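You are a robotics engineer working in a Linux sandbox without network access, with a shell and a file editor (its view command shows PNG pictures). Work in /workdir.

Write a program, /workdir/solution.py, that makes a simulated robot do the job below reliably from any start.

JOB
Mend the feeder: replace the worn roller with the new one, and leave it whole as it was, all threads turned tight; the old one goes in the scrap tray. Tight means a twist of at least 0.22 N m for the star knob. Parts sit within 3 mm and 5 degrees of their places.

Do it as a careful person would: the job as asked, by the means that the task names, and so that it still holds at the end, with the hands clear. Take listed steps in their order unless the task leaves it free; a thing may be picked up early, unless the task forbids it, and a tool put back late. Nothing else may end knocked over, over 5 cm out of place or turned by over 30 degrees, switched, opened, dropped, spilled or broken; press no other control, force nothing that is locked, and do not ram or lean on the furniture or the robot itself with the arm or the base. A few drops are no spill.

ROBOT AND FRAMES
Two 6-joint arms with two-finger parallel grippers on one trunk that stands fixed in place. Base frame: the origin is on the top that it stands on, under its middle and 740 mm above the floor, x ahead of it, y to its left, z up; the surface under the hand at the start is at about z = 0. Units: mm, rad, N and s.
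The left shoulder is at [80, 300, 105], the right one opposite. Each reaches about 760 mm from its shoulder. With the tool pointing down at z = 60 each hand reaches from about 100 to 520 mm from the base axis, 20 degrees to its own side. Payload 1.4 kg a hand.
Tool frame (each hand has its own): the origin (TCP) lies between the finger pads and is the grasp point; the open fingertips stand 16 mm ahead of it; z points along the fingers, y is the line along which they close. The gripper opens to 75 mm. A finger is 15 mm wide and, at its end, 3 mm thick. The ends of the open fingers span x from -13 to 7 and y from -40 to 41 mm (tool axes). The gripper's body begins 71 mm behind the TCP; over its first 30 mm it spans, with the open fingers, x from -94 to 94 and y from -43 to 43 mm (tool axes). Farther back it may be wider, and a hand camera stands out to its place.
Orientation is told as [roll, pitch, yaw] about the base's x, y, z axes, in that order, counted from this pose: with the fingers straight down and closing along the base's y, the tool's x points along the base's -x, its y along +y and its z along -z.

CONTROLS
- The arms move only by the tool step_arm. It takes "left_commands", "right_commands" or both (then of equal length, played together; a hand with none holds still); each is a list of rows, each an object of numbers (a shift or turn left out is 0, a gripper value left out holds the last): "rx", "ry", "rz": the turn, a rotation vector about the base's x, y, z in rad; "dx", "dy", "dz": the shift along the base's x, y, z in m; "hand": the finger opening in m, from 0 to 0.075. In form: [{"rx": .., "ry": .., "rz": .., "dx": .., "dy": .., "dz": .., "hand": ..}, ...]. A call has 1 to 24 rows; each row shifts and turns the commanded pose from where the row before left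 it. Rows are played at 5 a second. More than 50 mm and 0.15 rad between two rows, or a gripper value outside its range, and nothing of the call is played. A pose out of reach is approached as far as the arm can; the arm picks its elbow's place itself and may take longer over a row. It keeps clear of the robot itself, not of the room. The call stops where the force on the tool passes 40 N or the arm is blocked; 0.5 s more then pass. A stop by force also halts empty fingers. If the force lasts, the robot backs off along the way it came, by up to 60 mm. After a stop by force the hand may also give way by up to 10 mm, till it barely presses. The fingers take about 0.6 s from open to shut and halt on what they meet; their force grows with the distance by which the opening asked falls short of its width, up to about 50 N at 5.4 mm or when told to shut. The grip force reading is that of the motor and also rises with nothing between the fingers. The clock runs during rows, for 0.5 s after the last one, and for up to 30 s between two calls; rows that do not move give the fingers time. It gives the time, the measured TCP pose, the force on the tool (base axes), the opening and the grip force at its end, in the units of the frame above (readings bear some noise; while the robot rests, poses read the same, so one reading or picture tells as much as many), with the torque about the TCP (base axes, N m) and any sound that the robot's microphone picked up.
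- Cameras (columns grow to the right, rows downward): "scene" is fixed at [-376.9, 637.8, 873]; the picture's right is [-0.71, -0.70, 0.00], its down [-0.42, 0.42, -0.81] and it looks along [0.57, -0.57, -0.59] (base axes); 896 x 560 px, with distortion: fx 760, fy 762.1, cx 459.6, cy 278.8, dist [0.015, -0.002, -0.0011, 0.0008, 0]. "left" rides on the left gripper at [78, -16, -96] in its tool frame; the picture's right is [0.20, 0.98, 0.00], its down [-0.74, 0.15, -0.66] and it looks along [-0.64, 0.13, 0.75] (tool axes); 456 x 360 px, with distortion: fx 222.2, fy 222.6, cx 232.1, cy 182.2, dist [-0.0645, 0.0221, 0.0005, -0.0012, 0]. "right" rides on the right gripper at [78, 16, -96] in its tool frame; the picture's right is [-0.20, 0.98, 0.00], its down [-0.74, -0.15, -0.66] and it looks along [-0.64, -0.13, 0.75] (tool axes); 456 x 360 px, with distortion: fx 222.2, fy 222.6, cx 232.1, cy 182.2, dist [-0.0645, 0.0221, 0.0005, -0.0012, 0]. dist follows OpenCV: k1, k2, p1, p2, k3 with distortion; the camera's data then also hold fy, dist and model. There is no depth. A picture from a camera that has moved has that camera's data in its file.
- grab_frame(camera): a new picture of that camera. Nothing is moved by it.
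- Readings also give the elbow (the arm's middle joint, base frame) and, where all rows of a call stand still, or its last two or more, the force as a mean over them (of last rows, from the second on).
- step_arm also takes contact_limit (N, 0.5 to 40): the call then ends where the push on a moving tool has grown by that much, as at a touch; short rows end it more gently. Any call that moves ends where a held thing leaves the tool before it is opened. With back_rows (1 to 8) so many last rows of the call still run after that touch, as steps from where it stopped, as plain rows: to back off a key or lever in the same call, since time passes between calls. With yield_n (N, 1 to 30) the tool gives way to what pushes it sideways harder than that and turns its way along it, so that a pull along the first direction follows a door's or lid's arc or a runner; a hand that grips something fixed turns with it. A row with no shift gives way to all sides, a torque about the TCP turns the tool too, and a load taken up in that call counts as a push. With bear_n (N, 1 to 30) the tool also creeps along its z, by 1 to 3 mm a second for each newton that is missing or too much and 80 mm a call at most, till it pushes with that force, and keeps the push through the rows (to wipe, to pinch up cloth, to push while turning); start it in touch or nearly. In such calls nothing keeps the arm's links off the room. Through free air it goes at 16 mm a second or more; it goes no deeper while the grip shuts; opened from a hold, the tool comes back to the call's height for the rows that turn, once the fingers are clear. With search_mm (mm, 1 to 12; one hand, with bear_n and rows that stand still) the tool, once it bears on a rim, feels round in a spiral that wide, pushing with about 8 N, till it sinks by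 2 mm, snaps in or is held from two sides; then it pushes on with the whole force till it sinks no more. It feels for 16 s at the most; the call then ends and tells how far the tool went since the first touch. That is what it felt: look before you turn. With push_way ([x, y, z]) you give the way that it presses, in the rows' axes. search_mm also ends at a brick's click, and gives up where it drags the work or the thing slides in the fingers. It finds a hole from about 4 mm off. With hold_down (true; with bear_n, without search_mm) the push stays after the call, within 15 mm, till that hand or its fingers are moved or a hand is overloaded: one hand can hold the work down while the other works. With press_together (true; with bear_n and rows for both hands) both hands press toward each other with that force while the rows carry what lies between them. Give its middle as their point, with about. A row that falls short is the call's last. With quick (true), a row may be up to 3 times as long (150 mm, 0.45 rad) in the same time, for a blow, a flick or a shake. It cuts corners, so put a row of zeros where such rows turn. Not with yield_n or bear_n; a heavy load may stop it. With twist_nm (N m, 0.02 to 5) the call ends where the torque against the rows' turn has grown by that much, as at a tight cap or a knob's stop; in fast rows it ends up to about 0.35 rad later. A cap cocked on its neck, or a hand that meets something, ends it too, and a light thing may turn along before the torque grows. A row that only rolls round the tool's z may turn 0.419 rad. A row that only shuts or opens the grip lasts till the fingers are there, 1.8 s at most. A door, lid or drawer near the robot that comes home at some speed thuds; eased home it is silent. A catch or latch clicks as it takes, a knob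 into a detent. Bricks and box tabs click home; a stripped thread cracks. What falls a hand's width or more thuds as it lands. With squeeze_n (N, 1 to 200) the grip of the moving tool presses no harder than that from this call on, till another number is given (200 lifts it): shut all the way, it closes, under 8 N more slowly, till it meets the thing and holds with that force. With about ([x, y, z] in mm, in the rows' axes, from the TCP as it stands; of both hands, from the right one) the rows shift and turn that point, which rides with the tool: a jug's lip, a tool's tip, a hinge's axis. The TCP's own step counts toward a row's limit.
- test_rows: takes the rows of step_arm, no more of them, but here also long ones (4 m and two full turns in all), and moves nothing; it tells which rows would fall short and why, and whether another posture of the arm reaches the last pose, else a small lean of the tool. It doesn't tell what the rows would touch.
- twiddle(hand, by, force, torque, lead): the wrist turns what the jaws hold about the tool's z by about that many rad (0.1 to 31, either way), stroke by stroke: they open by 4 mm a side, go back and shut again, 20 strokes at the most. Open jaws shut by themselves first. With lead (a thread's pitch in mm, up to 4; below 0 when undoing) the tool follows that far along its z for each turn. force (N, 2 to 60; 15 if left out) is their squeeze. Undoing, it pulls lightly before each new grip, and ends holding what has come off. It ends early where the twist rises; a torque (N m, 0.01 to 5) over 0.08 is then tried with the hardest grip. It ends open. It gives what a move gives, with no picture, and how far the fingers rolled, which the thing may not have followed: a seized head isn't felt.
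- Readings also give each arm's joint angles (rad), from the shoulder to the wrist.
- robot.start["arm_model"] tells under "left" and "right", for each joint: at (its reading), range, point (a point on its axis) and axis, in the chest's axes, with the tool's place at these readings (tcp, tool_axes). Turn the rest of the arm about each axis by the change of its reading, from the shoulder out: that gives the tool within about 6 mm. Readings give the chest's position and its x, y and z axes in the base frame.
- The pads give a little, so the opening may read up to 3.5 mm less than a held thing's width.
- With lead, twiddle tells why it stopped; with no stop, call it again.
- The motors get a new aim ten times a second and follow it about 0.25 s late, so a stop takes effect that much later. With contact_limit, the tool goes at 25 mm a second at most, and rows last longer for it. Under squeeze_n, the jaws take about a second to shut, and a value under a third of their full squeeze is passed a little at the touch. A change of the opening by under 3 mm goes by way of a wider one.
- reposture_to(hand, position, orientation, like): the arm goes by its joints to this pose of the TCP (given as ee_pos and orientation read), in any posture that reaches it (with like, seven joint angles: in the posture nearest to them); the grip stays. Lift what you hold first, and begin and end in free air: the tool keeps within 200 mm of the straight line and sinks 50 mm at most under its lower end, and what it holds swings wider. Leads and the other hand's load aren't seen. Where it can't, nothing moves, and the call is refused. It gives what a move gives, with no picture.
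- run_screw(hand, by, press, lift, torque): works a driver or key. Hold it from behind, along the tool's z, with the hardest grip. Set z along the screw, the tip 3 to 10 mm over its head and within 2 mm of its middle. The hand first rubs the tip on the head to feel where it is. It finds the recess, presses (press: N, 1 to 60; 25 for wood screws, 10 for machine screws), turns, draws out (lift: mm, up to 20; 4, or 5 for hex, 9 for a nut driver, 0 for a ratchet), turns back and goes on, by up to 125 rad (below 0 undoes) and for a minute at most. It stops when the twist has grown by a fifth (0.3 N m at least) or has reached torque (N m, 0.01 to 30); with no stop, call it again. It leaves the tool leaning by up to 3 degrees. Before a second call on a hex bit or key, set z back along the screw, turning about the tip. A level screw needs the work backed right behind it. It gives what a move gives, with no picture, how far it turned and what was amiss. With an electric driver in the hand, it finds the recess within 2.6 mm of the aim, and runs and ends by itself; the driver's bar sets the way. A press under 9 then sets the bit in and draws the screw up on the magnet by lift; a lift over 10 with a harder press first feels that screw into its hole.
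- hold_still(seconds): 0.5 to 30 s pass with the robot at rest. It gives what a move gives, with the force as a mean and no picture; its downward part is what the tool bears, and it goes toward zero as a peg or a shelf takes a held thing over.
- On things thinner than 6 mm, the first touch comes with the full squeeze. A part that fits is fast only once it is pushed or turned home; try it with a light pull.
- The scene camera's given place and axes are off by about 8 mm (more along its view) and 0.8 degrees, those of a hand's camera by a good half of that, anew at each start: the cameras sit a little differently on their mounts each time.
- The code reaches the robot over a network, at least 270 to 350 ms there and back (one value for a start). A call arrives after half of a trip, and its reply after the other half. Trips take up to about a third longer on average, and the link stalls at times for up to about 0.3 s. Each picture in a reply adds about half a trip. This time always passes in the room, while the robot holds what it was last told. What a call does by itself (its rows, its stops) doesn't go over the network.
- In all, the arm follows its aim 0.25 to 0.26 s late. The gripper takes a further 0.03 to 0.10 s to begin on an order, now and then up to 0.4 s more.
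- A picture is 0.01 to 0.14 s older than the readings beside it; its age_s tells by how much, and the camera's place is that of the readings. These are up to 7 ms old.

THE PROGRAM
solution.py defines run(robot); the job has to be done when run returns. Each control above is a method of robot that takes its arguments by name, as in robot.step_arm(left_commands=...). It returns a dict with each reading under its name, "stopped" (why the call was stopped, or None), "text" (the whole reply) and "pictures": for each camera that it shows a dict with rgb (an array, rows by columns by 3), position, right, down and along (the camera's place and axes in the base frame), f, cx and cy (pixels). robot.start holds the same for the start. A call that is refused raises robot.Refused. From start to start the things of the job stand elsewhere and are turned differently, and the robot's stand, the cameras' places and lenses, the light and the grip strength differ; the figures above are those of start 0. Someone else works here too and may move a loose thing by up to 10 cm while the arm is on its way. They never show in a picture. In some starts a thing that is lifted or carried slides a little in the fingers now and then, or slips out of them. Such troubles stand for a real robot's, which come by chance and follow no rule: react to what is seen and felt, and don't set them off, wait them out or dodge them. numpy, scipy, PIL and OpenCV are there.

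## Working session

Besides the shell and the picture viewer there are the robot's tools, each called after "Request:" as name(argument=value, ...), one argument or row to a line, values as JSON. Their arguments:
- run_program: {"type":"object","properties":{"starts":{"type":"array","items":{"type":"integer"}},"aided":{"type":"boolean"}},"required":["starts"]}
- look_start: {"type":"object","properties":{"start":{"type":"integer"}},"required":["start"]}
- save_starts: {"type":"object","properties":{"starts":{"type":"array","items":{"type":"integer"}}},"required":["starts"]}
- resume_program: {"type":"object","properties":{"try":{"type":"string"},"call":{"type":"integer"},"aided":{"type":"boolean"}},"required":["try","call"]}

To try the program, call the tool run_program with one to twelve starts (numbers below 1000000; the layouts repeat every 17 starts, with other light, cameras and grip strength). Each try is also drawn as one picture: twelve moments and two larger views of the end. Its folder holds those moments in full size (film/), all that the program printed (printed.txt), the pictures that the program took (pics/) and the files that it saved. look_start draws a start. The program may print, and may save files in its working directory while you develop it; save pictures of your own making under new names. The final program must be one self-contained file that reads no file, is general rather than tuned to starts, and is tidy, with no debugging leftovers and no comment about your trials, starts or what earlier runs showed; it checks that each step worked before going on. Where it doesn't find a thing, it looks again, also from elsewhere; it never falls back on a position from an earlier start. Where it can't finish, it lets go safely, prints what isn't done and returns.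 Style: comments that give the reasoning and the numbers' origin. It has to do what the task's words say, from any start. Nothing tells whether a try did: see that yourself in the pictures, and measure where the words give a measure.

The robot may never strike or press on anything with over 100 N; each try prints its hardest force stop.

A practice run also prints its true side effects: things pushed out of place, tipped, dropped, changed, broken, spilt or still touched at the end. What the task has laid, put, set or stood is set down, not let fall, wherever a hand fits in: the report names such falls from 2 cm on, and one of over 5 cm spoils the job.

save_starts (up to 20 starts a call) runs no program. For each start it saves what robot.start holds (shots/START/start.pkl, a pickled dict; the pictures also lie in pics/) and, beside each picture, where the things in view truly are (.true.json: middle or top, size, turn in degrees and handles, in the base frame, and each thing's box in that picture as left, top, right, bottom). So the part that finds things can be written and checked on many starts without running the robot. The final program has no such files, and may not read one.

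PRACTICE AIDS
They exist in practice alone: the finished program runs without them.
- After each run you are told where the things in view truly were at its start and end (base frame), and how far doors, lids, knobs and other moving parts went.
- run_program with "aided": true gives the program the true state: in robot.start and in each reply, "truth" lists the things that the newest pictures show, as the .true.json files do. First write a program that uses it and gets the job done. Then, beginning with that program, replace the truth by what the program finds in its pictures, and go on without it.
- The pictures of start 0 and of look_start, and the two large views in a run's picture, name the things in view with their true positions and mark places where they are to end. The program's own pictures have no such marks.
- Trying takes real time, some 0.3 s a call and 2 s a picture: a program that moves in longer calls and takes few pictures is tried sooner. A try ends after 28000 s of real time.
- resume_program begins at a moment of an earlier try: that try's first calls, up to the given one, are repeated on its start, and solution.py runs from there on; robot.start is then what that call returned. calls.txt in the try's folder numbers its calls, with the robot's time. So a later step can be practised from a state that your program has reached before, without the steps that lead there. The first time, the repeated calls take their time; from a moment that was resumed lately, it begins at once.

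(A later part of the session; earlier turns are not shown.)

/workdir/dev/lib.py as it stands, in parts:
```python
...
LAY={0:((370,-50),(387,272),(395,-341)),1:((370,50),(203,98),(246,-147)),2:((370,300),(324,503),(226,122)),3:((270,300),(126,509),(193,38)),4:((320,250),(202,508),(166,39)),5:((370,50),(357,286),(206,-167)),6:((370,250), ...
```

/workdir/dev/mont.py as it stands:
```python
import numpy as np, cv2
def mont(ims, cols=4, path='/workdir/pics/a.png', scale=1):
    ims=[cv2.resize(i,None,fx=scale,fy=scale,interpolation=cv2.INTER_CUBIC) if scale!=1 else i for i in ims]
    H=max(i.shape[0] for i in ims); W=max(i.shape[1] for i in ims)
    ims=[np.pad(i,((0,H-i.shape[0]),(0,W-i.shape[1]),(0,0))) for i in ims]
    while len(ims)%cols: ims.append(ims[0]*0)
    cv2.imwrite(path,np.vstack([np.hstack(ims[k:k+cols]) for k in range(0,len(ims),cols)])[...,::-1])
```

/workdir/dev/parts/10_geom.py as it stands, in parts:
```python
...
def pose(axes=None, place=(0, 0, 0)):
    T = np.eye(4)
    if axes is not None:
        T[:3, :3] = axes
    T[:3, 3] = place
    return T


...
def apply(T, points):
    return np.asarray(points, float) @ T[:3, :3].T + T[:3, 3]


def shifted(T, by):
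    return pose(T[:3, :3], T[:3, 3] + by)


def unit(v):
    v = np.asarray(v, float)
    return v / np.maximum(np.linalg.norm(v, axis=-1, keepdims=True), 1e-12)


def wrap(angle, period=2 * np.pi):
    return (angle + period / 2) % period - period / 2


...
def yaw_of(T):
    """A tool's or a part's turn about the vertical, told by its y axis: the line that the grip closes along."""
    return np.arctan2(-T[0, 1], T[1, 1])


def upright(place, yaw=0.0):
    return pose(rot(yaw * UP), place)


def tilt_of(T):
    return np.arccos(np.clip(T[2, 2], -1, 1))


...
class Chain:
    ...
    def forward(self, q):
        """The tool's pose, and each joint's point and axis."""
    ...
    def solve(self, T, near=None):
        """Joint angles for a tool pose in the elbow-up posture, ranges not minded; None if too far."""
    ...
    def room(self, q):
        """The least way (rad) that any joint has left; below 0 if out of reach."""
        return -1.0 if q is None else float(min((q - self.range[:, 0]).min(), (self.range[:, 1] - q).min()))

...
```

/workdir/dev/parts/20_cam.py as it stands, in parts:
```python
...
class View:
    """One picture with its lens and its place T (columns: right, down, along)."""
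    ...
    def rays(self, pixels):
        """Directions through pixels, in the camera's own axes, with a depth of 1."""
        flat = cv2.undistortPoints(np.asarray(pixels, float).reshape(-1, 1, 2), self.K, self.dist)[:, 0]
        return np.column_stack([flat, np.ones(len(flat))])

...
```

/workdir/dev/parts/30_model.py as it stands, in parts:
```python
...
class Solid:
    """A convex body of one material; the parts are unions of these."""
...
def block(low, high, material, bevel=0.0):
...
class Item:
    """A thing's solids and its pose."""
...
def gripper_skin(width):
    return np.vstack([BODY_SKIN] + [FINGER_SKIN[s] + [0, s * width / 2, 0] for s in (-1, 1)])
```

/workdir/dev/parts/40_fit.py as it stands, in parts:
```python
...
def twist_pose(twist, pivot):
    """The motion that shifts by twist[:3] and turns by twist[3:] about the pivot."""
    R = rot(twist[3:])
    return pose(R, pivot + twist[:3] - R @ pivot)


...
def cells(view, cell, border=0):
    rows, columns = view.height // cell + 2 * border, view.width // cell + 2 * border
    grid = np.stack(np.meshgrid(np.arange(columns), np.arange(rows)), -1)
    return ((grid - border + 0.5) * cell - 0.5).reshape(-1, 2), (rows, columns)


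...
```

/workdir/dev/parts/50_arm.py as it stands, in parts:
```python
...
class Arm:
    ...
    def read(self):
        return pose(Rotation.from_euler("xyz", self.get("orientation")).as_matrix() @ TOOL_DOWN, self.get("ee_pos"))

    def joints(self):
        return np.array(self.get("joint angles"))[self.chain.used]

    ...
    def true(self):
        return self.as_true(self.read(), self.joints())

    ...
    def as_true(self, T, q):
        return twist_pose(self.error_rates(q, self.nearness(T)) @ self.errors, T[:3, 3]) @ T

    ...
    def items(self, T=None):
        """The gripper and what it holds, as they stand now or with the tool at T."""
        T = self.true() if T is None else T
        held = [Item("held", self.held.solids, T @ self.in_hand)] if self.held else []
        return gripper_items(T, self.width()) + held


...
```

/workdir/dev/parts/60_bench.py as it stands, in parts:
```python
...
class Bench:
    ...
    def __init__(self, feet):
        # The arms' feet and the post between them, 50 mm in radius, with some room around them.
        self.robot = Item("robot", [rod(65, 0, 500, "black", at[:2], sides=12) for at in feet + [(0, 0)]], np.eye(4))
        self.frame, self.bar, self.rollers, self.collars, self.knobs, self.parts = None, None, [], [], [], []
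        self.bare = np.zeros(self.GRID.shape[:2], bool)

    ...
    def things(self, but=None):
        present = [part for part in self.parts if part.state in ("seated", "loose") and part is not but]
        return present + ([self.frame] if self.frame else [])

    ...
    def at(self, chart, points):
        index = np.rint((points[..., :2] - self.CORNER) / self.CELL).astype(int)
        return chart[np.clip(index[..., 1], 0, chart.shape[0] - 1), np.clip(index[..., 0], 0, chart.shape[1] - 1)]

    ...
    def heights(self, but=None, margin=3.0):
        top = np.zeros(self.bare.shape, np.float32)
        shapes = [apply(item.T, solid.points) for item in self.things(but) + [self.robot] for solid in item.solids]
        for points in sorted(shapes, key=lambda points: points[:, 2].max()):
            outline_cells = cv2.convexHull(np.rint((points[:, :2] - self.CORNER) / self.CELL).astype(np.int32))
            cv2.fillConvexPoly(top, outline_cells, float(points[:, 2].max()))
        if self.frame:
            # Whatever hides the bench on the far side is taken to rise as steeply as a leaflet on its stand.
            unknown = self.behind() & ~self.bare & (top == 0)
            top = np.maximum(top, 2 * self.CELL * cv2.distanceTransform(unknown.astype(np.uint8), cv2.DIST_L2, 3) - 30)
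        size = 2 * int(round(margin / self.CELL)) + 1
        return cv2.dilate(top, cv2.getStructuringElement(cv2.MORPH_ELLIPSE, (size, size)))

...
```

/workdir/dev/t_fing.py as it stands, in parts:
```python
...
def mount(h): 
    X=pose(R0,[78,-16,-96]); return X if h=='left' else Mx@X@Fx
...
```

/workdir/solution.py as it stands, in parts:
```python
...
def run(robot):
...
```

```bash
cd /workdir; cat > dev/mock.py <<'E'
# usage: mock.py layout seed [troubles: m(ove) s(lide) d(rop)] [pitch deg]
import os
os.environ['OMP_NUM_THREADS']=os.environ['OPENBLAS_NUM_THREADS']='1'
exec(open('/workdir/dev/lib.py').read())
cv2.setNumThreads(1)
COL=dict(bench=0,green=-.35,blue=-.5,red=-.4,black=-1.4,alu=.2,steel=-.3,white=.3,worn=-.5,brass=-.3)
def rgb_of(m):
    a,b=np.array(MATERIALS[m][2:4])+[0.2,-0.26]; g=4.95+COL[m]-(a+b)/3
    return np.exp([g+a,g,g+b])-8
def mockfingers(T,w,mir):
    it=[Item('hand',[block([-85,-60,-95],[10,60,-66],'black')],T)]
    for s in (-1,1): it.append(Item('hand',MF[(s,mir)],T@pose(None,[0,s*w/2,0])))
    return it
MF={}
for mir in (0,1):
  for s in (-1,1):
    L=FINGER_LINES[-s if mir else s]*[1,-1 if mir else 1,1]
    MF[(s,mir)]=[Solid([L[1],L[2],L[3],L[4],[6,0,-12.5],[-32,s*1.2,-12.5]],'black'),Solid([L[0],L[1],[6,0,-12.5],[-32,s*1.2,-12.5],L[5],[6,s*2,-60],[-59,s*20,-50]],'black')]
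class Obj(Item):
    def __init__(s,name,kind,T): super().__init__(name,kind.solids,T); s.kind=kind; s.turns=None; s.on=None
class MArm: pass
class Mock:
    class Refused(Exception): pass
    def __init__(s,lay,seed,tr='',pitch=None):
        s.rng=rng=np.random.default_rng(seed*100+lay); s.st=st=pickle.load(open(f'/workdir/shots/{lay}/start.pkl','rb')); s.t=0; s.calls=0; s.pics=0; s.tr=tr; s.said=set(); s.mock_time=0
        f,n,t=LAY[lay]; s.F=F=upright([*f,0]); s.frame=Item('frame',FRAME,F)
        s.objs=[Obj('worn' if i==1 else 'roller',WORN if i==1 else ROLLER,F@q) for i,q in enumerate(ROLLER_SEATS)]+[Obj('collar%d'%i,COLLAR,F@q) for i,q in enumerate(COLLAR_SEATS)]+[Obj('bar',BAR,F@BAR_SEATS[0])]+[Obj('knob%d'%i,KNOB,F@q@upright([0,0,0],rng.uniform(0,1))) for i,q in enumerate(KNOB_SEATS)]
        for o in s.objs:
            o.on=o.T[:2,3].copy()
            if o.kind is KNOB: o.turns=-0.04
        s.objs+=[Obj('new',ROLLER,upright([*n,0])),Obj('tray',TRAY,upright([*t,0],rng.uniform(0,6)))]
        d=rng.uniform(72,170); s.leaf=Item('leaflet',[Solid([[x,y,z] for y in(-210,210) for x,z in((d,0),(d+140,265),(d+190,0))],'white')],F)
        s.feet=Item('feet',[rod(45,0,90,'black',(60,y),sides=12) for y in(-300,300)]+[rod(45,0,45,'steel',(0,0),sides=12)],np.eye(4))
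        s.arms={}
        class L: reading=st
        for h in('left','right'):
            a=MArm(); m=Arm(L,h); a.m=m; a.h=h
            e=rng.normal(size=len(m.SPREAD))*np.array([.003,.03,.03,.05,2,2,1,.01,.01]+[.6]*3+[.003]*3+[.004]*3+[0]*6)
            if pitch is not None: e[1]=np.radians(pitch)
            m.errors=e; a.cmd=m.read(); a.q=m.joints(); a.qf=a.q.copy(); a.read=m.read(); a.true=m.as_true(a.read,a.q); a.w=a.wc=75.; a.held=None; a.force=np.zeros(3); a.mz=0
            a.mount=twist_pose(np.r_[rng.normal(size=3)*2.5,rng.normal(size=3)*.003],m.mount[:3,3])@m.mount; s.arms[h]=a
        g=View(st['pictures']['scene']).given; s.scene=twist_pose(np.r_[rng.normal(size=3)*5,rng.normal(size=3)*.008],g[:3,3])@g
        s.rays={c:unit(View(p).rays(cells(View(p),1)[0])).astype(np.float32) for c,p in st['pictures'].items()}
        s.start=s.reading(); s.start['arm_model']=st['arm_model']; s.start['chest position']=st['chest position']; s.start['pictures']={c:s.picture(c) for c in s.rays}
        s.move_left=2 if 'm' in tr else 0; s.drop_at=rng.integers(1,11) if 'd' in tr else -1; s.lifts=0
    def say(s,*a):
        k=' '.join(map(str,a[:3]))
        if k not in s.said: s.said.add(k); print('   MOCK t=%.0f'%s.t,*a)
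    def picture(s,c):
        t0=time.time(); p=dict(s.st['pictures'][c]); items=[s.frame,s.leaf,s.feet]+s.objs
        if c=='scene': T=s.scene
        else:
            a=s.arms[c]; T=a.true@a.mount; g=a.read@a.m.mount; p.update(position=g[:3,3],right=g[:3,0],down=g[:3,1],along=g[:3,2])
        for a in s.arms.values(): items=items+mockfingers(a.true,a.w,a.h=='right')
        v=View(p); v.T=T; H,W=v.height,v.width; rays=(s.rays[c]@T[:3,:3].T.astype(np.float32)).reshape(H,W,3); o=T[:3,3]
        depth=np.where(rays[...,2]<-.05,-o[2]/np.minimum(rays[...,2],-.05),1e5); im=np.where((depth<2500)[...,None],rgb_of('bench'),rgb_of('steel')).astype(np.float32)
        for it in items:
            lo=apply(inv(it.T),o); M=inv(T)@it.T
            for so in it.solids:
                L=apply(M,so.points)
                if L[:,2].max()<5: continue
                if L[:,2].min()<5: x0,y0,x1,y1=0,0,W,H
                else:
                    px=L[:,:2]/L[:,2:]*v.K[0,0]+v.K[:2,2]; m=3+0.09*np.abs(px-v.K[:2,2]).max()*(c!='scene')+(c=='scene')*3; x0,y0=np.clip(px.min(0)-m,0,[W,H]).astype(int); x1,y1=np.clip(px.max(0)+m+1,0,[W,H]).astype(int)
                if x1<=x0 or y1<=y0: continue
                d=so.hit(lo,rays[y0:y1,x0:x1].reshape(-1,3)@it.T[:3,:3]).reshape(y1-y0,x1-x0); m=d<depth[y0:y1,x0:x1]
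                depth[y0:y1,x0:x1][m]=d[m]; im[y0:y1,x0:x1][m]=rgb_of(so.material)
        im=cv2.GaussianBlur(im,(0,0),0.7); im+=s.rng.standard_normal(im.shape,dtype=np.float32)*1.5; p['rgb']=np.clip(im,0,255).astype(np.uint8); s.pics+=1; s.mock_time+=time.time()-t0
        return p
    def grab_frame(s,camera): s.t+=0.55; s.calls+=1; return dict(stopped=None,text='',pictures={camera:s.picture(camera)})
    def reading(s,stopped=None,text=''):
        r=dict(t=round(s.t,1),stopped=stopped,text=text)
        for h,a in s.arms.items():
            q=np.zeros(7); q[a.m.chain.used]=a.q
            r.update({h+'_ee_pos':a.read[:3,3].round(1),h+'_orientation':Rotation.from_matrix(a.read[:3,:3]@TOOL_DOWN).as_euler('xyz').round(3),h+'_width':round(a.w,1),h+'_finger_force':min(50,9*max(a.w-a.wc,0)),h+'_joint angles':q.round(3),h+'_contact_force':a.force,h+'_ft_torque':[0,0,a.mz+0.07+s.rng.normal()*.03]})
        return r
    def support(s,o,T):
        "lowest allowed underside height for o at T, and its axis if guided"
        if tilt_of(T)<0.2 and o.kind is not TRAY:
            pins=STUDS if o.kind is KNOB else (0,) if o.kind is BAR else SHAFTS
            for y in pins:
                c=apply(s.F,[0,y,0])[:2]; e=np.linalg.norm(T[:2,3]-c)+(115*abs(wrap(yaw_of(T)-yaw_of(s.F)-np.pi/2,np.pi)) if o.kind is BAR else 0)
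                if e<12 or o.on is not None and np.allclose(o.on,c):
                    top=108 if o.kind in(KNOB,BAR) else 95.5
                    if (o.on is not None or e<1.5 and tilt_of(T)<.05):
                        z=105 if o.kind is KNOB else 83 if o.kind is BAR else max([22]+[p.T[2,3]+p.kind.size[2]-.4*(p.kind is not COLLAR) for p in s.objs if p is not o and p.kind in(ROLLER,WORN,COLLAR) and p.on is not None and np.allclose(p.on,c) and p.T[2,3]<T[2,3]+8])
                        return z,c,top
                    return top,None,top
        tr=s.objs[-1]; z=4 if np.abs(apply(inv(tr.T),T[:3,3])[:2]).max()<65 else 0
        return z+T[2,3]-apply(T,o.kind.skin)[:,2].min(),None,0
    def settle(s,a):
        m=a.m; q=m.chain.solve(a.cmd,a.q)
        if m.chain.room(q)<0: return False
        a.qf=np.clip(a.qf,q-m.PLAY*1.1,q+m.PLAY*1.1); free=m.chain.forward(a.qf)[0]; T=m.as_true(free,a.qf); T0=T.copy(); o=a.held; a.mz=0
        if o is not None:
            P=T@a.rel
            if o.turns is not None:
                d=wrap(yaw_of(P)-yaw_of(o.T)); nt=o.turns+d/2/np.pi; back=0
                if nt<0 and d<=0: a.mz=-nt*360*0.022
                o.turns=nt; a.on_turn=d; o.T=upright([*o.on,97+1.25*max(nt,0)+0.4*(nt>1)],yaw_of(P)); T=shifted(T,o.T[:3,3]-P[:3,3])
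                if nt>6.03: o.turns=None; o.free_yaw=0
                if a.mz>0.9: s.say('overtight',o.name,a.mz)
            else:
                z,c,top=s.support(o,P)
                if P[2,3]<z: T=shifted(T,(z-P[2,3])*UP)
                zz=max(z,P[2,3])
                if c is not None and zz<top: o.on=c; T=shifted(T,np.r_[c-P[:2,3],0]*max(0,1-0.5/max(np.linalg.norm(c-P[:2,3]),1e-6)))
                else: o.on=None
                d=wrap(yaw_of(T@a.rel)-yaw_of(o.T)); o.T=T@a.rel
                if o.kind is KNOB and o.on is not None and zz<=105.05 and d<0:
                    o.free_yaw=getattr(o,'free_yaw',0)+d
                    if o.free_yaw<-.4: o.turns=6.0; o.free_yaw=0
        low=apply(T,np.vstack([MF[(k,a.h=='right')][0].points+[0,k*a.w/2,0] for k in(-1,1)]))[:,2].min()
        if low<0: T=shifted(T,-low*UP); s.say('tips','on','bench',round(low,1))
        if o is not None and o.turns is None: o.T=T@a.rel
        a.true=T; a.force=(T-T0)[:3,3]*.8; a.read=shifted(free,(T-T0)[:3,3]); a.q=m.chain.solve(a.read,a.qf)
        if a.q is None: a.q=a.qf
        return True
    def collide(s,a):
        pts=[('hand',apply(a.true,gripper_skin(a.w)))]
        if a.held is not None and a.held.on is None: pts.append((a.held.name,apply(a.held.T,a.held.kind.skin)))
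        if pts[0][1][:,2].min()<-3: s.say('COLLISION','hand','bench',pts[0][1][:,2].min().round(1))
        for nm,P in pts:
            lo,hi=P.min(0),P.max(0)
            for it in [s.frame,s.leaf,s.feet]+s.objs:
                if it is a.held: continue
                L=None
                for so in it.solids:
                    c=apply(it.T,so.middle)
                    if np.linalg.norm(np.maximum(np.maximum(lo-c,c-hi),0))>so.radius: continue
                    if L is None: L=apply(inv(it.T),P)
                    n=L[np.linalg.norm(L-so.middle,axis=1)<so.radius]
                    if len(n) and (pen:=-(n@so.planes[:,:3].T+so.planes[:,3]).max(1).min())>2.2: s.say('COLLISION',nm,it.name,round(pen,1),a.true[:3,3])
    def fingers(s,a):
        if a.held is not None and a.wc>a.w+1:
            o=a.held; a.held=None; s.release(o)
        if a.held is None:
            if a.wc<a.w:
                for o in s.objs:
                    L=apply(inv(a.true)@o.T,o.kind.skin); c=apply(inv(a.true)@o.T,o.kind.middle)
                    if abs(c[0])<14 and abs(c[1])<12 and -12<c[2]<28 and np.ptp(L[:,1])>a.wc:
                        w=np.ptp(L[:,1]); 
                        if o.kind is KNOB and tilt_of(o.T)<.2:
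                            d=wrap(yaw_of(a.true)-yaw_of(o.T),np.pi/3)
                            if abs(d)<.2:
                                o.T=o.T@upright([0,0,0],d); w=32.6
                                if o.turns is not None: o.turns+=d/2/np.pi
                        if o.kind is BAR: o.T=o.T@upright([0,0,0],wrap(yaw_of(a.true)-yaw_of(o.T),np.pi)); w=32
                        if np.hypot(c[0],c[1])>3.5 and tilt_of(o.T)<.2 and tilt_of(a.true@pose(TOOL_DOWN))<.1: s.say('grip off',o.name,c)
                        a.held=o; a.rel=shifted(inv(a.true)@o.T,[0,-c[1],0]); a.w=w-.4; a.z0=a.true[2,3]; a.counted=False; return
            a.w=max(a.wc,0)
    def release(s,o,drop=False):
        if o.turns is not None: return
        T=o.T; t=tilt_of(T)
        if o.on is None:
            rests=o.kind.rests+([r@twist_pose(np.r_[0,0,0,np.pi,0,0],o.kind.middle) for r in o.kind.rests[:1]] if o.kind is not KNOB else [])
            r=min(rests,key=lambda r:abs(tilt_of(r)-t)); c=apply(T,o.kind.middle); low=apply(T,o.kind.skin)[:,2].min()
            yaw=yaw_of(T) if tilt_of(r)<.1 else np.arctan2(T[1,2],T[0,2])+np.pi/2
            if drop:
                r=o.kind.rests[s.rng.integers(len(o.kind.rests))]; yaw+=s.rng.normal()*(.2 if o.kind is BAR else 2)
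                for k in range(999):
                    c2=c+np.r_[s.rng.normal(size=2)*(30+k),0]; P=apply(upright(c2*[1,1,0],yaw)@r,o.kind.skin); l=apply(inv(s.F),P)
                    if not((l[:,0]>-70)&(abs(l[:,1])<165)).any() and l[:,0].max()<40 and all(np.linalg.norm((P-p.T[:3,3])[:,:2],axis=1).min()>p.kind.size[0]*.7+15 for p in s.objs if p is not o and p.on is None): break
                c=c2
            elif low>8: s.say('FALL',o.name,low)
            T=upright(c*[1,1,0],yaw)@r
        else: T=upright(T[:3,3],yaw_of(T))
        o.T=shifted(T,(s.support(o,T)[0]-T[2,3])*UP)
    def trouble(s,a):
        o=a.held
        if o is not None and o.turns is None and o.on is None and a.true[2,3]>a.z0+12:
            if not a.counted: a.counted=True; s.lifts+=1
            if s.lifts==s.drop_at and s.rng.random()<.15: a.held=None; a.w=a.wc; s.drop_at=-1; s.release(o,True); print('   MOCK drop',o.name,o.T[:3,3],np.degrees(tilt_of(o.T))); return True
            if 's' in s.tr and s.rng.random()<.012:
                tw=np.r_[s.rng.normal()*2,0,abs(s.rng.normal())*2,0,s.rng.normal()*.06,0]; a.rel=twist_pose(tw,GRIP_POINT)@a.rel; print('   MOCK slide',o.name,tw)
        if s.move_left and s.t>60:
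            for o in s.objs:
                if o.on is None and all(b.held is not o for b in s.arms.values()) and 90<np.linalg.norm((a.true-o.T)[:2,3])<130 and s.rng.random()<.02 and not(o.name in('tray','worn') and s.objs[1].on is None and s.objs[1] is not a.held):
                    for k in range(99):
                        d=np.r_[s.rng.uniform(-70,70,2),0]; P=apply(o.T,o.kind.skin)+d; l=apply(inv(s.F),P)
                        if not((l[:,0]>-70)&(abs(l[:,1])<165)).any() and l[:,0].max()<40 and all(np.linalg.norm((P[:,None]-apply(p.T,p.kind.skin)[::7])[...,:2],axis=2).min()>25 for p in s.objs if p is not o and p.on is None): o.T=shifted(o.T,d); s.move_left-=1; print('   MOCK moved',o.name,d); return
    def step_arm(s,left_commands=None,right_commands=None,quick=False,contact_limit=None,twist_nm=None):
        t0=time.time(); s.calls+=1; s.t+=.85; a=s.arms['left' if left_commands else 'right']; rows=left_commands or right_commands; k=3 if quick else 1; stop=None; text=''
        assert 1<=len(rows)<=24
        f0=np.linalg.norm(a.force); m0=a.mz
        for r in rows:
            d=np.array([r.get(x,0) for x in('dx','dy','dz')])*1000; w=np.array([r.get(x,0) for x in('rx','ry','rz')])
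            assert np.linalg.norm(d)<=50*k and np.linalg.norm(w)<=.15*k and 0<=r.get('hand',0)<=.075
            s.t+=max(.2,np.linalg.norm(d)/25 if contact_limit else 0)+(.4 if len(rows)==1 and 'hand' in r else 0)
            if 'hand' in r: a.wc=r['hand']*1000; s.fingers(a)
            a.cmd=pose(rot(w)@a.cmd[:3,:3],a.cmd[:3,3]+d)
            if not s.settle(a): text='out of reach'; s.say('OUT','of','reach',a.cmd[:3,3])
            s.collide(a)
            if s.trouble(a): stop='thing left'
            f=np.linalg.norm(a.force)
            if f>40 or contact_limit and f-f0>contact_limit: stop='force'; print('   MOCK force stop',a.force,a.true[:3,3])
            if twist_nm and a.mz-m0>twist_nm: stop='twist'; a.cmd=pose(rot((a.mz/0.022/57.3)*UP)@a.read[:3,:3],a.read[:3,3]); s.settle(a); break
            if stop or text: a.cmd=a.read; s.settle(a); break
        s.mock_time+=time.time()-t0
        return s.reading(stop,text)
    def verdict(s):
        o={p.name:p for p in s.objs}; bad=[]
        for n,seat in (('new',ROLLER_SEATS[1]),('collar1',COLLAR_SEATS[1]),('bar',BAR_SEATS[0]),('knob0',KNOB_SEATS[0]),('knob1',KNOB_SEATS[1])):
            if np.linalg.norm((o[n].T-s.F@seat)[:3,3])>2: bad.append(n)
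        if o['bar'].T[:3,0]@(s.F@BAR_SEATS[0])[:3,0]<0: bad.append('bar turned')
        if np.abs(apply(inv(o['tray'].T),o['worn'].T[:3,3])[:2]).max()>45: bad.append('worn')
        tq=[round(-(o[k].turns or 0)*360*.022,2) for k in('knob0','knob1')]
        return ('FAIL',bad) if bad or min(tq)<.22 else 'OK',tq
if __name__=='__main__':
    A=sys.argv; m=Mock(int(A[1]),int(A[2]),A[3] if len(A)>3 else '',float(A[4]) if len(A)>4 else None); t=time.time()
    if os.environ.get('V'): exec(open('/workdir/dev/spy.py').read())
    _p=print
    def print(*a):
        if not(a and a[0]=='done:') or os.environ.get('V'): _p('%.0f'%m.t,*a,flush=True)
    run(m); _p('RESULT',A[1:],m.verdict(),'sim %.0f calls %d pics %d cpu %.0f (mock %.0f)'%(m.t,m.calls,m.pics,time.time()-t-m.mock_time,m.mock_time))
E
cat > dev/spy.py <<'E'
# development only: traces the job's steps
import functools
def _brief(x):
    if isinstance(x,Arm): return x.side
    if isinstance(x,Item): return x.name
    if isinstance(x,np.ndarray) and x.shape==(4,4): return f'<{x[:3,3].round(1).tolist()} y{np.degrees(yaw_of(x)):.0f} t{np.degrees(min(tilt_of(x),np.pi-tilt_of(x))):.0f}>'
    if isinstance(x,Winder): return f'W({x.arm.side},{x.lean},{np.degrees(x.half):.0f})'
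    if isinstance(x,(tuple,)): return '('+','.join(_brief(y) for y in x)+')'
    if isinstance(x,(float,np.floating)): return f'{x:.2f}'
    if isinstance(x,(int,bool,str,np.bool_)) or x is None: return str(x)
    if isinstance(x,np.ndarray) and x.size<7: return str(x.round(1))
    return '_'
def _trace(cls,name,extra=None):
    f=getattr(cls,name)
    @functools.wraps(f)
    def g(self,*a,**k):
        t=time.process_time(); r=f(self,*a,**k)
        print('  ',name,*[_brief(x) for x in a],'->',_brief(r),extra(self,r,*a) if extra else '','%.1fs'%(time.process_time()-t) if time.process_time()-t>1.5 else '')
        return r
    setattr(cls,name,g)
for c,ns in ((Scout,'calibrate search sighted track'),(Handler,'plan take put insert push_to line_up feel_around carry'),(Fitter,'winder sight_knob start_thread'),(Winder,'pulls_off wring')):
    for n in ns.split(): _trace(c,n)
E
time V=1 python3 dev/mock.py 9 0 2>&1 | tail -80
```

```text
27    calibrate left -> _  1.5s
27    sighted new roller _ _ -> False  
27    sighted new roller _ _ -> True  
27    sighted scrap tray _ _ -> False  
27    sighted scrap tray _ _ -> False  
27    sighted scrap tray _ _ -> True  
27    winder left knob -> W(left,0,90)  
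33    sight_knob W(left,0,90) -> 96.91  
95    pulls_off -> False  
103    pulls_off -> False  
109    pulls_off -> True  
113    carry left _ -> (_,<[270.0, 495.0, 0.0] y45 t0>)  
123    track left knob _ left -> True  
123    put left <[270.0, 495.0, 0.0] y45 t0> -> None  
123 done: take off the left knob
123    winder right knob -> W(left,0,90)  
131    sight_knob W(left,0,90) -> 96.99  
193    pulls_off -> False  
201    pulls_off -> False  
208    pulls_off -> True  
212    carry left _ -> (_,<[315.0, 105.0, 0.0] y-30 t0>)  
222    track right knob _ left -> True  
222    put left <[315.0, 105.0, 0.0] y-30 t0> -> None  
222 done: take off the right knob
222    plan bar _ _ None -> (left,<[0.0, 0.0, 19.0] y-0 t0>)  
235    take left bar <[0.0, 0.0, 19.0] y-0 t0> -> None  
238    carry left _ -> (_,<[165.0, 540.0, 0.0] y120 t0>)  
248    track bar _ left -> True  
248    put left <[165.0, 540.0, 0.0] y120 t0> -> None  
248 done: take off the bar
248    plan collar _ _ None -> (left,<[0.0, 0.0, 20.0] y-0 t0>)  
262    take left collar <[0.0, 0.0, 20.0] y-0 t0> -> None  
265    carry left _ -> (_,<[225.0, 345.0, 0.0] y60 t0>)  
274    track collar _ left -> True  
274    put left <[225.0, 345.0, 0.0] y60 t0> -> None  
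274 done: take off the collar
274    plan worn roller _ _ None -> (left,<[0.0, 0.0, 37.0] y75 t0>)  
289    take left worn roller <[0.0, 0.0, 37.0] y75 t0> -> None  
294    carry left _ -> (_,<[153.7, 51.2, 4.0] y-150 t0>)  
294    track scrap tray _ left -> True  
303    track worn roller _ left -> True  
303    put left <[153.7, 51.0, 4.0] y-150 t0> -> None  
303 done: put the worn roller in the scrap tray
303    plan new roller _ _ None -> (left,<[0.0, 0.0, 37.0] y60 t0>)  
303 the left hand has no clear way to [136. 444.  37.]
303    plan new roller _ _ None -> (left,<[0.0, 0.0, 37.0] y60 t0>)  
303 the left hand has no clear way to [136. 444.  37.]
303    plan new roller _ _ None -> (left,<[0.0, 0.0, 37.0] y60 t0>)  
303 the left hand has no clear way to [136. 444.  37.]
303    plan new roller _ _ None -> (left,<[0.0, 0.0, 37.0] y60 t0>)  
303 the left hand has no clear way to [136. 444.  37.]
303    plan new roller _ _ None -> (left,<[0.0, 0.0, 37.0] y60 t0>)  
303 the left hand has no clear way to [136. 444.  37.]
303    plan new roller _ _ None -> (left,<[0.0, 0.0, 37.0] y60 t0>)  
303 the left hand has no clear way to [136. 444.  37.]
303 giving up, as the left hand has no clear way to [136. 444.  37.]; not done: put on the new roller, put on the collar, put on the bar, put on the right knob, put on the left knob
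RESULT ['9', '0'] (('FAIL', ['new', 'collar1', 'bar', 'knob0', 'knob1']), [0.0, 0.0]) sim 309 calls 127 pics 35 cpu 11 (mock 6)
real	0m18.290s
user	0m17.820s
sys	0m0.303s
```

```bash
cd /workdir/dev/parts; python3 - <<'E'
s=open('60_bench.py').read()
s=s.replace('''        # The arms' feet and the post between them, 50 mm in radius, with some room around them.
        self.robot = Item("robot", [rod(65, 0, 500, "black", at[:2], sides=12) for at in feet + [(0, 0)]], np.eye(4))
''','''        # The arms' feet and the post between them, 45 mm in radius, with some room around them.
        self.robot = np.min([np.linalg.norm(self.GRID - at, axis=2) for at in feet + [np.zeros(3)]], axis=0) < 55
''')
s=s.replace("self.things(but) + [self.robot]","self.things(but)")
s=s.replace("return cv2.dilate(top, cv2.getStructuringElement(cv2.MORPH_ELLIPSE, (size, size)))","return np.where(self.robot, 500, cv2.dilate(top, cv2.getStructuringElement(cv2.MORPH_ELLIPSE, (size, size))))")
open('60_bench.py','w').write(s)
E
cd /workdir; cat > dev/many.sh <<'E'
#!/bin/bash
# many.sh "layouts" seed troubles pitch
for l in $1; do echo "$l $2 '$3' $4"; done | xargs -P2 -L1 sh -c 'python3 /workdir/dev/mock.py "$@" > /tmp/mock_$1.txt 2>&1' _
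for l in $1; do tail -n ${N:-8} /tmp/mock_$l.txt | cut -c1-220; done
E
chmod +x dev/many.sh; time dev/many.sh "$(seq 0 16)" 0
```

```text
RESULT ['0', '0', '', '1', '0', '', '2', '0', '', '3', '0', '', '4', '0', '', '5', '0', '', '6', '0', '', '7', '0', '', '8', '0', '', '9', '0', '', '10', '0', '', '11', '0', '', '12', '0', '', '13', '0', '', '14', '0', 'tail: cannot open '/tmp/mock_1.txt' for reading: No such file or directory
tail: cannot open '/tmp/mock_2.txt' for reading: No such file or directory
tail: cannot open '/tmp/mock_3.txt' for reading: No such file or directory
tail: cannot open '/tmp/mock_4.txt' for reading: No such file or directory
tail: cannot open '/tmp/mock_5.txt' for reading: No such file or directory
tail: cannot open '/tmp/mock_6.txt' for reading: No such file or directory
tail: cannot open '/tmp/mock_7.txt' for reading: No such file or directory
tail: cannot open '/tmp/mock_8.txt' for reading: No such file or directory
tail: cannot open '/tmp/mock_9.txt' for reading: No such file or directory
tail: cannot open '/tmp/mock_10.txt' for reading: No such file or directory
tail: cannot open '/tmp/mock_11.txt' for reading: No such file or directory
tail: cannot open '/tmp/mock_12.txt' for reading: No such file or directory
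tail: cannot open '/tmp/mock_13.txt' for reading: No such file or directory
tail: cannot open '/tmp/mock_14.txt' for reading: No such file or directory
tail: cannot open '/tmp/mock_15.txt' for reading: No such file or directory
tail: cannot open '/tmp/mock_16.txt' for reading: No such file or directory

real	0m37.759s
user	0m37.242s
sys	0m0.531s
```

```bash
cd /workdir; cat > dev/many.sh <<'E'
#!/bin/bash
# many.sh "layouts" seed troubles pitch
for l in $1; do echo "$l $2 ${3:-n}${4:+ $4}"; done | xargs -P2 -L1 sh -c 'python3 /workdir/dev/mock.py "$@" > /tmp/mock_$1.txt 2>&1' _
for l in $1; do tail -n ${N:-8} /tmp/mock_$l.txt | cut -c1-220; done
E
time dev/many.sh "$(seq 0 16)" 0
```

```text
RESULT ['0', '0', 'n'] ('OK', [np.float64(0.32), np.float64(0.43)]) sim 645 calls 272 pics 70 cpu 23 (mock 14)
RESULT ['1', '0', 'n'] ('OK', [np.float64(0.32), np.float64(0.43)]) sim 618 calls 266 pics 70 cpu 22 (mock 13)
RESULT ['2', '0', 'n'] ('OK', [np.float64(0.32), np.float64(0.43)]) sim 596 calls 252 pics 65 cpu 20 (mock 15)
18 the left hand has no clear way to [179. 485. 175.]
18 the left hand has no clear way to [179. 485. 175.]
18 the left hand has no clear way to [179. 485. 175.]
18 the left hand has no clear way to [179. 485. 175.]
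18 the left hand has no clear way to [179. 485. 175.]
18 the left hand has no clear way to [179. 485. 175.]
18 the hands are not clear: the left hand has no clear way to [179. 485. 175.]
RESULT ['3', '0', 'n'] (('FAIL', ['new', 'worn']), [0.32, 0.32]) sim 18 calls 11 pics 7 cpu 1 (mock 1)
RESULT ['4', '0', 'n'] ('OK', [np.float64(0.43), np.float64(0.43)]) sim 608 calls 257 pics 65 cpu 19 (mock 13)
RESULT ['5', '0', 'n'] ('OK', [np.float64(0.43), np.float64(0.43)]) sim 632 calls 269 pics 70 cpu 22 (mock 14)
RESULT ['6', '0', 'n'] ('OK', [np.float64(0.43), np.float64(0.43)]) sim 595 calls 254 pics 65 cpu 20 (mock 13)
354 the collar is not where it was
RESULT ['7', '0', 'n'] ('OK', [np.float64(0.43), np.float64(0.43)]) sim 627 calls 272 pics 74 cpu 32 (mock 18)
RESULT ['8', '0', 'n'] ('OK', [np.float64(0.32), np.float64(0.43)]) sim 598 calls 251 pics 65 cpu 24 (mock 15)
RESULT ['9', '0', 'n'] ('OK', [np.float64(0.43), np.float64(0.43)]) sim 603 calls 255 pics 65 cpu 21 (mock 14)
32    MOCK t=32 COLLISION hand knob1 4.3 [357.46 164.2  133.8 ]
150    MOCK t=150 COLLISION hand knob0 2.5 [373.33 -53.08 121.57]
319    MOCK t=319 COLLISION hand feet 2.7 [ 199.87 -227.44   40.54]
587 the bar does not go onto its seat
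713 the bar does not go onto its seat
838 the bar does not go onto its seat
RESULT ['10', '0', 'n'] ('OK', [np.float64(0.32), np.float64(0.43)]) sim 1269 calls 810 pics 162 cpu 49 (mock 35)
RESULT ['11', '0', 'n'] ('OK', [np.float64(0.43), np.float64(0.43)]) sim 596 calls 255 pics 65 cpu 20 (mock 15)
RESULT ['12', '0', 'n'] ('OK', [np.float64(0.32), np.float64(0.43)]) sim 590 calls 252 pics 65 cpu 20 (mock 14)
384 the right knob cannot be brought to its place with this grip
RESULT ['13', '0', 'n'] ('OK', [np.float64(0.43), np.float64(0.32)]) sim 611 calls 267 pics 70 cpu 21 (mock 15)
RESULT ['14', '0', 'n'] ('OK', [np.float64(0.43), np.float64(0.43)]) sim 631 calls 269 pics 70 cpu 23 (mock 14)
RESULT ['15', '0', 'n'] ('OK', [np.float64(0.43), np.float64(0.43)]) sim 594 calls 255 pics 65 cpu 23 (mock 15)
RESULT ['16', '0', 'n'] ('OK', [np.float64(0.43), np.float64(0.43)]) sim 607 calls 263 pics 69 cpu 20 (mock 14)
real	5m30.955s
user	10m32.817s
sys	0m9.692s
```

```bash
cd /workdir; head -3 /tmp/mock_3.txt; V=1 python3 dev/mock.py 10 0 n | head -70 | cut -c1-170
```

```text
18 giving up, as the left hand has no clear way to [229. 286. 175.]; not done: mend the feeder
18 the left hand has no clear way to [179. 485. 175.]
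18 the left hand has no clear way to [179. 485. 175.]
29    calibrate left -> _  2.4s
29    sighted new roller _ _ -> False  
29    sighted new roller _ _ -> True  
29    sighted scrap tray _ _ -> False  
29    sighted scrap tray _ _ -> False  
29    sighted scrap tray _ _ -> True  
29    winder left knob -> W(left,0,90)  
32    MOCK t=32 COLLISION hand knob1 4.3 [357.46 164.2  133.8 ]
34    sight_knob W(left,0,90) -> 96.93  
101    pulls_off -> False  
108    pulls_off -> True  
111    carry left _ -> (_,<[345.0, 270.0, 0.0] y30 t0>)  
121    track left knob _ left -> True  
121    put left <[345.0, 270.0, 0.0] y30 t0> -> None  
121 done: take off the left knob
145    calibrate right -> _  2.1s
145    winder right knob -> W(right,0.09,90)  
145    winder right knob -> W(right,0.09,90)  2.3s
150    MOCK t=150 COLLISION hand knob0 2.5 [373.33 -53.08 121.57]
150    sight_knob W(right,0.09,90) -> 96.14  
213    pulls_off -> False  
221    pulls_off -> False  
228    pulls_off -> True  
232    carry right _ -> (_,<[315.0, -90.0, 0.0] y45 t0>)  
242    track right knob _ right -> True  
242    put right <[315.0, -90.0, 0.0] y45 t0> -> None  
242 done: take off the right knob
242    plan bar _ _ None -> (right,<[-3.3, 0.0, 21.6] y-0 t15>)  
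253    take right bar <[-3.3, 0.0, 21.6] y-0 t15> -> None  
255    carry right _ -> (_,<[225.0, 15.0, 0.0] y102 t0>)  
265    track bar _ right -> True  
265    put right <[225.0, 15.0, 0.0] y102 t0> -> None  
265 done: take off the bar
265    plan collar _ _ None -> (right,<[-2.2, -1.3, 19.7] y30 t15>)  2.7s
280    take right collar <[-2.2, -1.3, 19.7] y30 t15> -> None  
283    carry right _ -> (_,<[300.0, -30.0, 0.0] y15 t0>)  
293    track collar _ right -> True  
293    put right <[300.0, -30.0, 0.0] y15 t0> -> None  
293 done: take off the collar
293    plan worn roller _ _ None -> (right,<[-1.3, -2.2, 36.7] y60 t15>)  
309    take right worn roller <[-1.3, -2.2, 36.7] y60 t15> -> None  
314    carry right _ -> (_,<[291.7, -223.9, 4.0] y-45 t0>)  
314    track scrap tray _ right -> True  
319    MOCK t=319 COLLISION hand feet 2.7 [ 199.87 -227.44   40.54]
323    track worn roller _ right -> True  
323    put right <[288.8, -225.6, 4.0] y-45 t0> -> None  
323 done: put the worn roller in the scrap tray
323    plan new roller _ _ None -> (left,<[-0.9, -0.2, 37.0] y15 t5>)  
330    track new roller _ left -> True  
333    track new roller _ left -> True  
341    take left new roller <[-0.9, -0.2, 37.0] y15 t5> -> None  
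345    carry left _ -> (_,<[388.7, 80.4, 22.0] y-75 t0>)  
369    line_up left <[388.7, 80.4, 22.0] y-75 t0> -> None  1.7s
376    feel_around left <[388.7, 80.4, 87.0] y-75 t0> -> None  
377    push_to left <[388.7, 80.4, 22.0] y-75 t0> 89.00 2 -> True  
381    push_to left <[388.7, 80.4, 22.0] y-75 t0> 22.00 6 -> True  
385    insert left -> None  2.9s
385 done: put on the new roller
385    plan collar _ _ None -> (left,<[0.0, 0.0, 20.0] y-75 t0>)  
388    track collar _ left -> True  
392    track collar _ left -> True  
396    take left collar <[0.0, 0.0, 20.0] y-75 t0> -> None  
398    carry left _ -> (_,<[388.7, 80.4, 64.0] y-0 t0>)  
422    line_up left <[388.7, 80.4, 64.0] y-0 t0> -> None  1.9s
429    feel_around left <[388.7, 80.4, 87.0] y-0 t0> -> None  
430    push_to left <[388.7, 80.4, 64.0] y-0 t0> 89.00 2 -> False  
455    line_up left <[388.7, 80.4, 64.0] y-0 t0> -> None  1.6s
462    feel_around left <[388.7, 80.4, 87.0] y-0 t0> -> None  
464    push_to left <[388.7, 80.4, 64.0] y-0 t0> 89.00 2 -> True  
466    push_to left <[388.7, 80.4, 64.0] y-0 t0> 64.00 6 -> True  Traceback (most recent call last):
  File "/workdir/dev/mock.py", line 215, in <module>
    run(m); _p('RESULT',A[1:],m.verdict(),'sim %.0f calls %d pics %d cpu %.0f (mock %.0f)'%(m.t,m.calls,m.pics,time.time()-t-m.mock_time,m.mock_time))
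    ~~~^^^
  File "/workdir/dev/parts/90_job.py", line 139, in run
    job.see_through(*left[0][1:])
    ~~~~~~~~~~~~~~~^^^^^^^^^^^^^^
  File "/workdir/dev/parts/90_job.py", line 112, in see_through
    return step(*parts)
  File "/workdir/dev/parts/90_job.py", line 94, in put_on
    self.insert(self.fetch(part, lambda arm: [seat_of(part)]))
    ~~~~~~~~~~~^^^^^^^^^^^^^^^^^^^^^^^^^^^^^^^^^^^^^^^^^^^^^^^
  File "<string>", line 18, in g
  File "/workdir/dev/mock.py", line 214, in print
    if not(a and a[0]=='done:') or os.environ.get('V'): _p('%.0f'%m.t,*a,flush=True)
                                                        ~~^^^^^^^^^^^^^^^^^^^^^^^^^^
BrokenPipeError: [Errno 32] Broken pipe
Exception ignored on flushing sys.stdout:
BrokenPipeError: [Errno 32] Broken pipe
```

```bash
cd /workdir; ls; ls dev dev/parts; wc -l dev/parts/*.py dev/*.py
```

```text
dev
pics
runs
shots
solution.py
start0
dev:
Ts.pkl
Ts2.pkl
__pycache__
fits.pkl
lib.py
many.sh
mock.py
mont.py
parts
spy.py
t_b.py
t_ba.py
t_ba2.py
t_col.py
t_err.py
t_err2.py
t_find.py
t_fing.py
t_fit.py
t_lay.py
t_m2.py
t_model.py
t_mount.py
t_play.py
t_reach.py
t_reach2.py
t_rect.py
t_show.py
t_tray.py
t_tri.py
t_v1.py
t_z.py
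xlib.py
xlib2.py
xlib3.py

dev/parts:
10_geom.py
20_cam.py
30_model.py
40_fit.py
45_find.py
50_arm.py
60_bench.py
70_scout.py
80_handle.py
85_knob.py
90_job.py
   132 dev/parts/10_geom.py
   100 dev/parts/20_cam.py
   159 dev/parts/30_model.py
   228 dev/parts/40_fit.py
   109 dev/parts/45_find.py
   224 dev/parts/50_arm.py
   149 dev/parts/60_bench.py
   205 dev/parts/70_scout.py
   256 dev/parts/80_handle.py
   193 dev/parts/85_knob.py
   146 dev/parts/90_job.py
    22 dev/lib.py
   215 dev/mock.py
     7 dev/mont.py
    22 dev/spy.py
    14 dev/t_b.py
    41 dev/t_ba.py
    42 dev/t_ba2.py
    20 dev/t_col.py
    15 dev/t_err.py
    47 dev/t_err2.py
     8 dev/t_find.py
    77 dev/t_fing.py
    23 dev/t_fit.py
    17 dev/t_lay.py
     7 dev/t_m2.py
   105 dev/t_model.py
     9 dev/t_mount.py
    17 dev/t_play.py
    16 dev/t_reach.py
    10 dev/t_reach2.py
    10 dev/t_rect.py
     7 dev/t_show.py
    15 dev/t_tray.py
    23 dev/t_tri.py
     8 dev/t_v1.py
    16 dev/t_z.py
    67 dev/xlib.py
    38 dev/xlib2.py
    30 dev/xlib3.py
  2849 total
```

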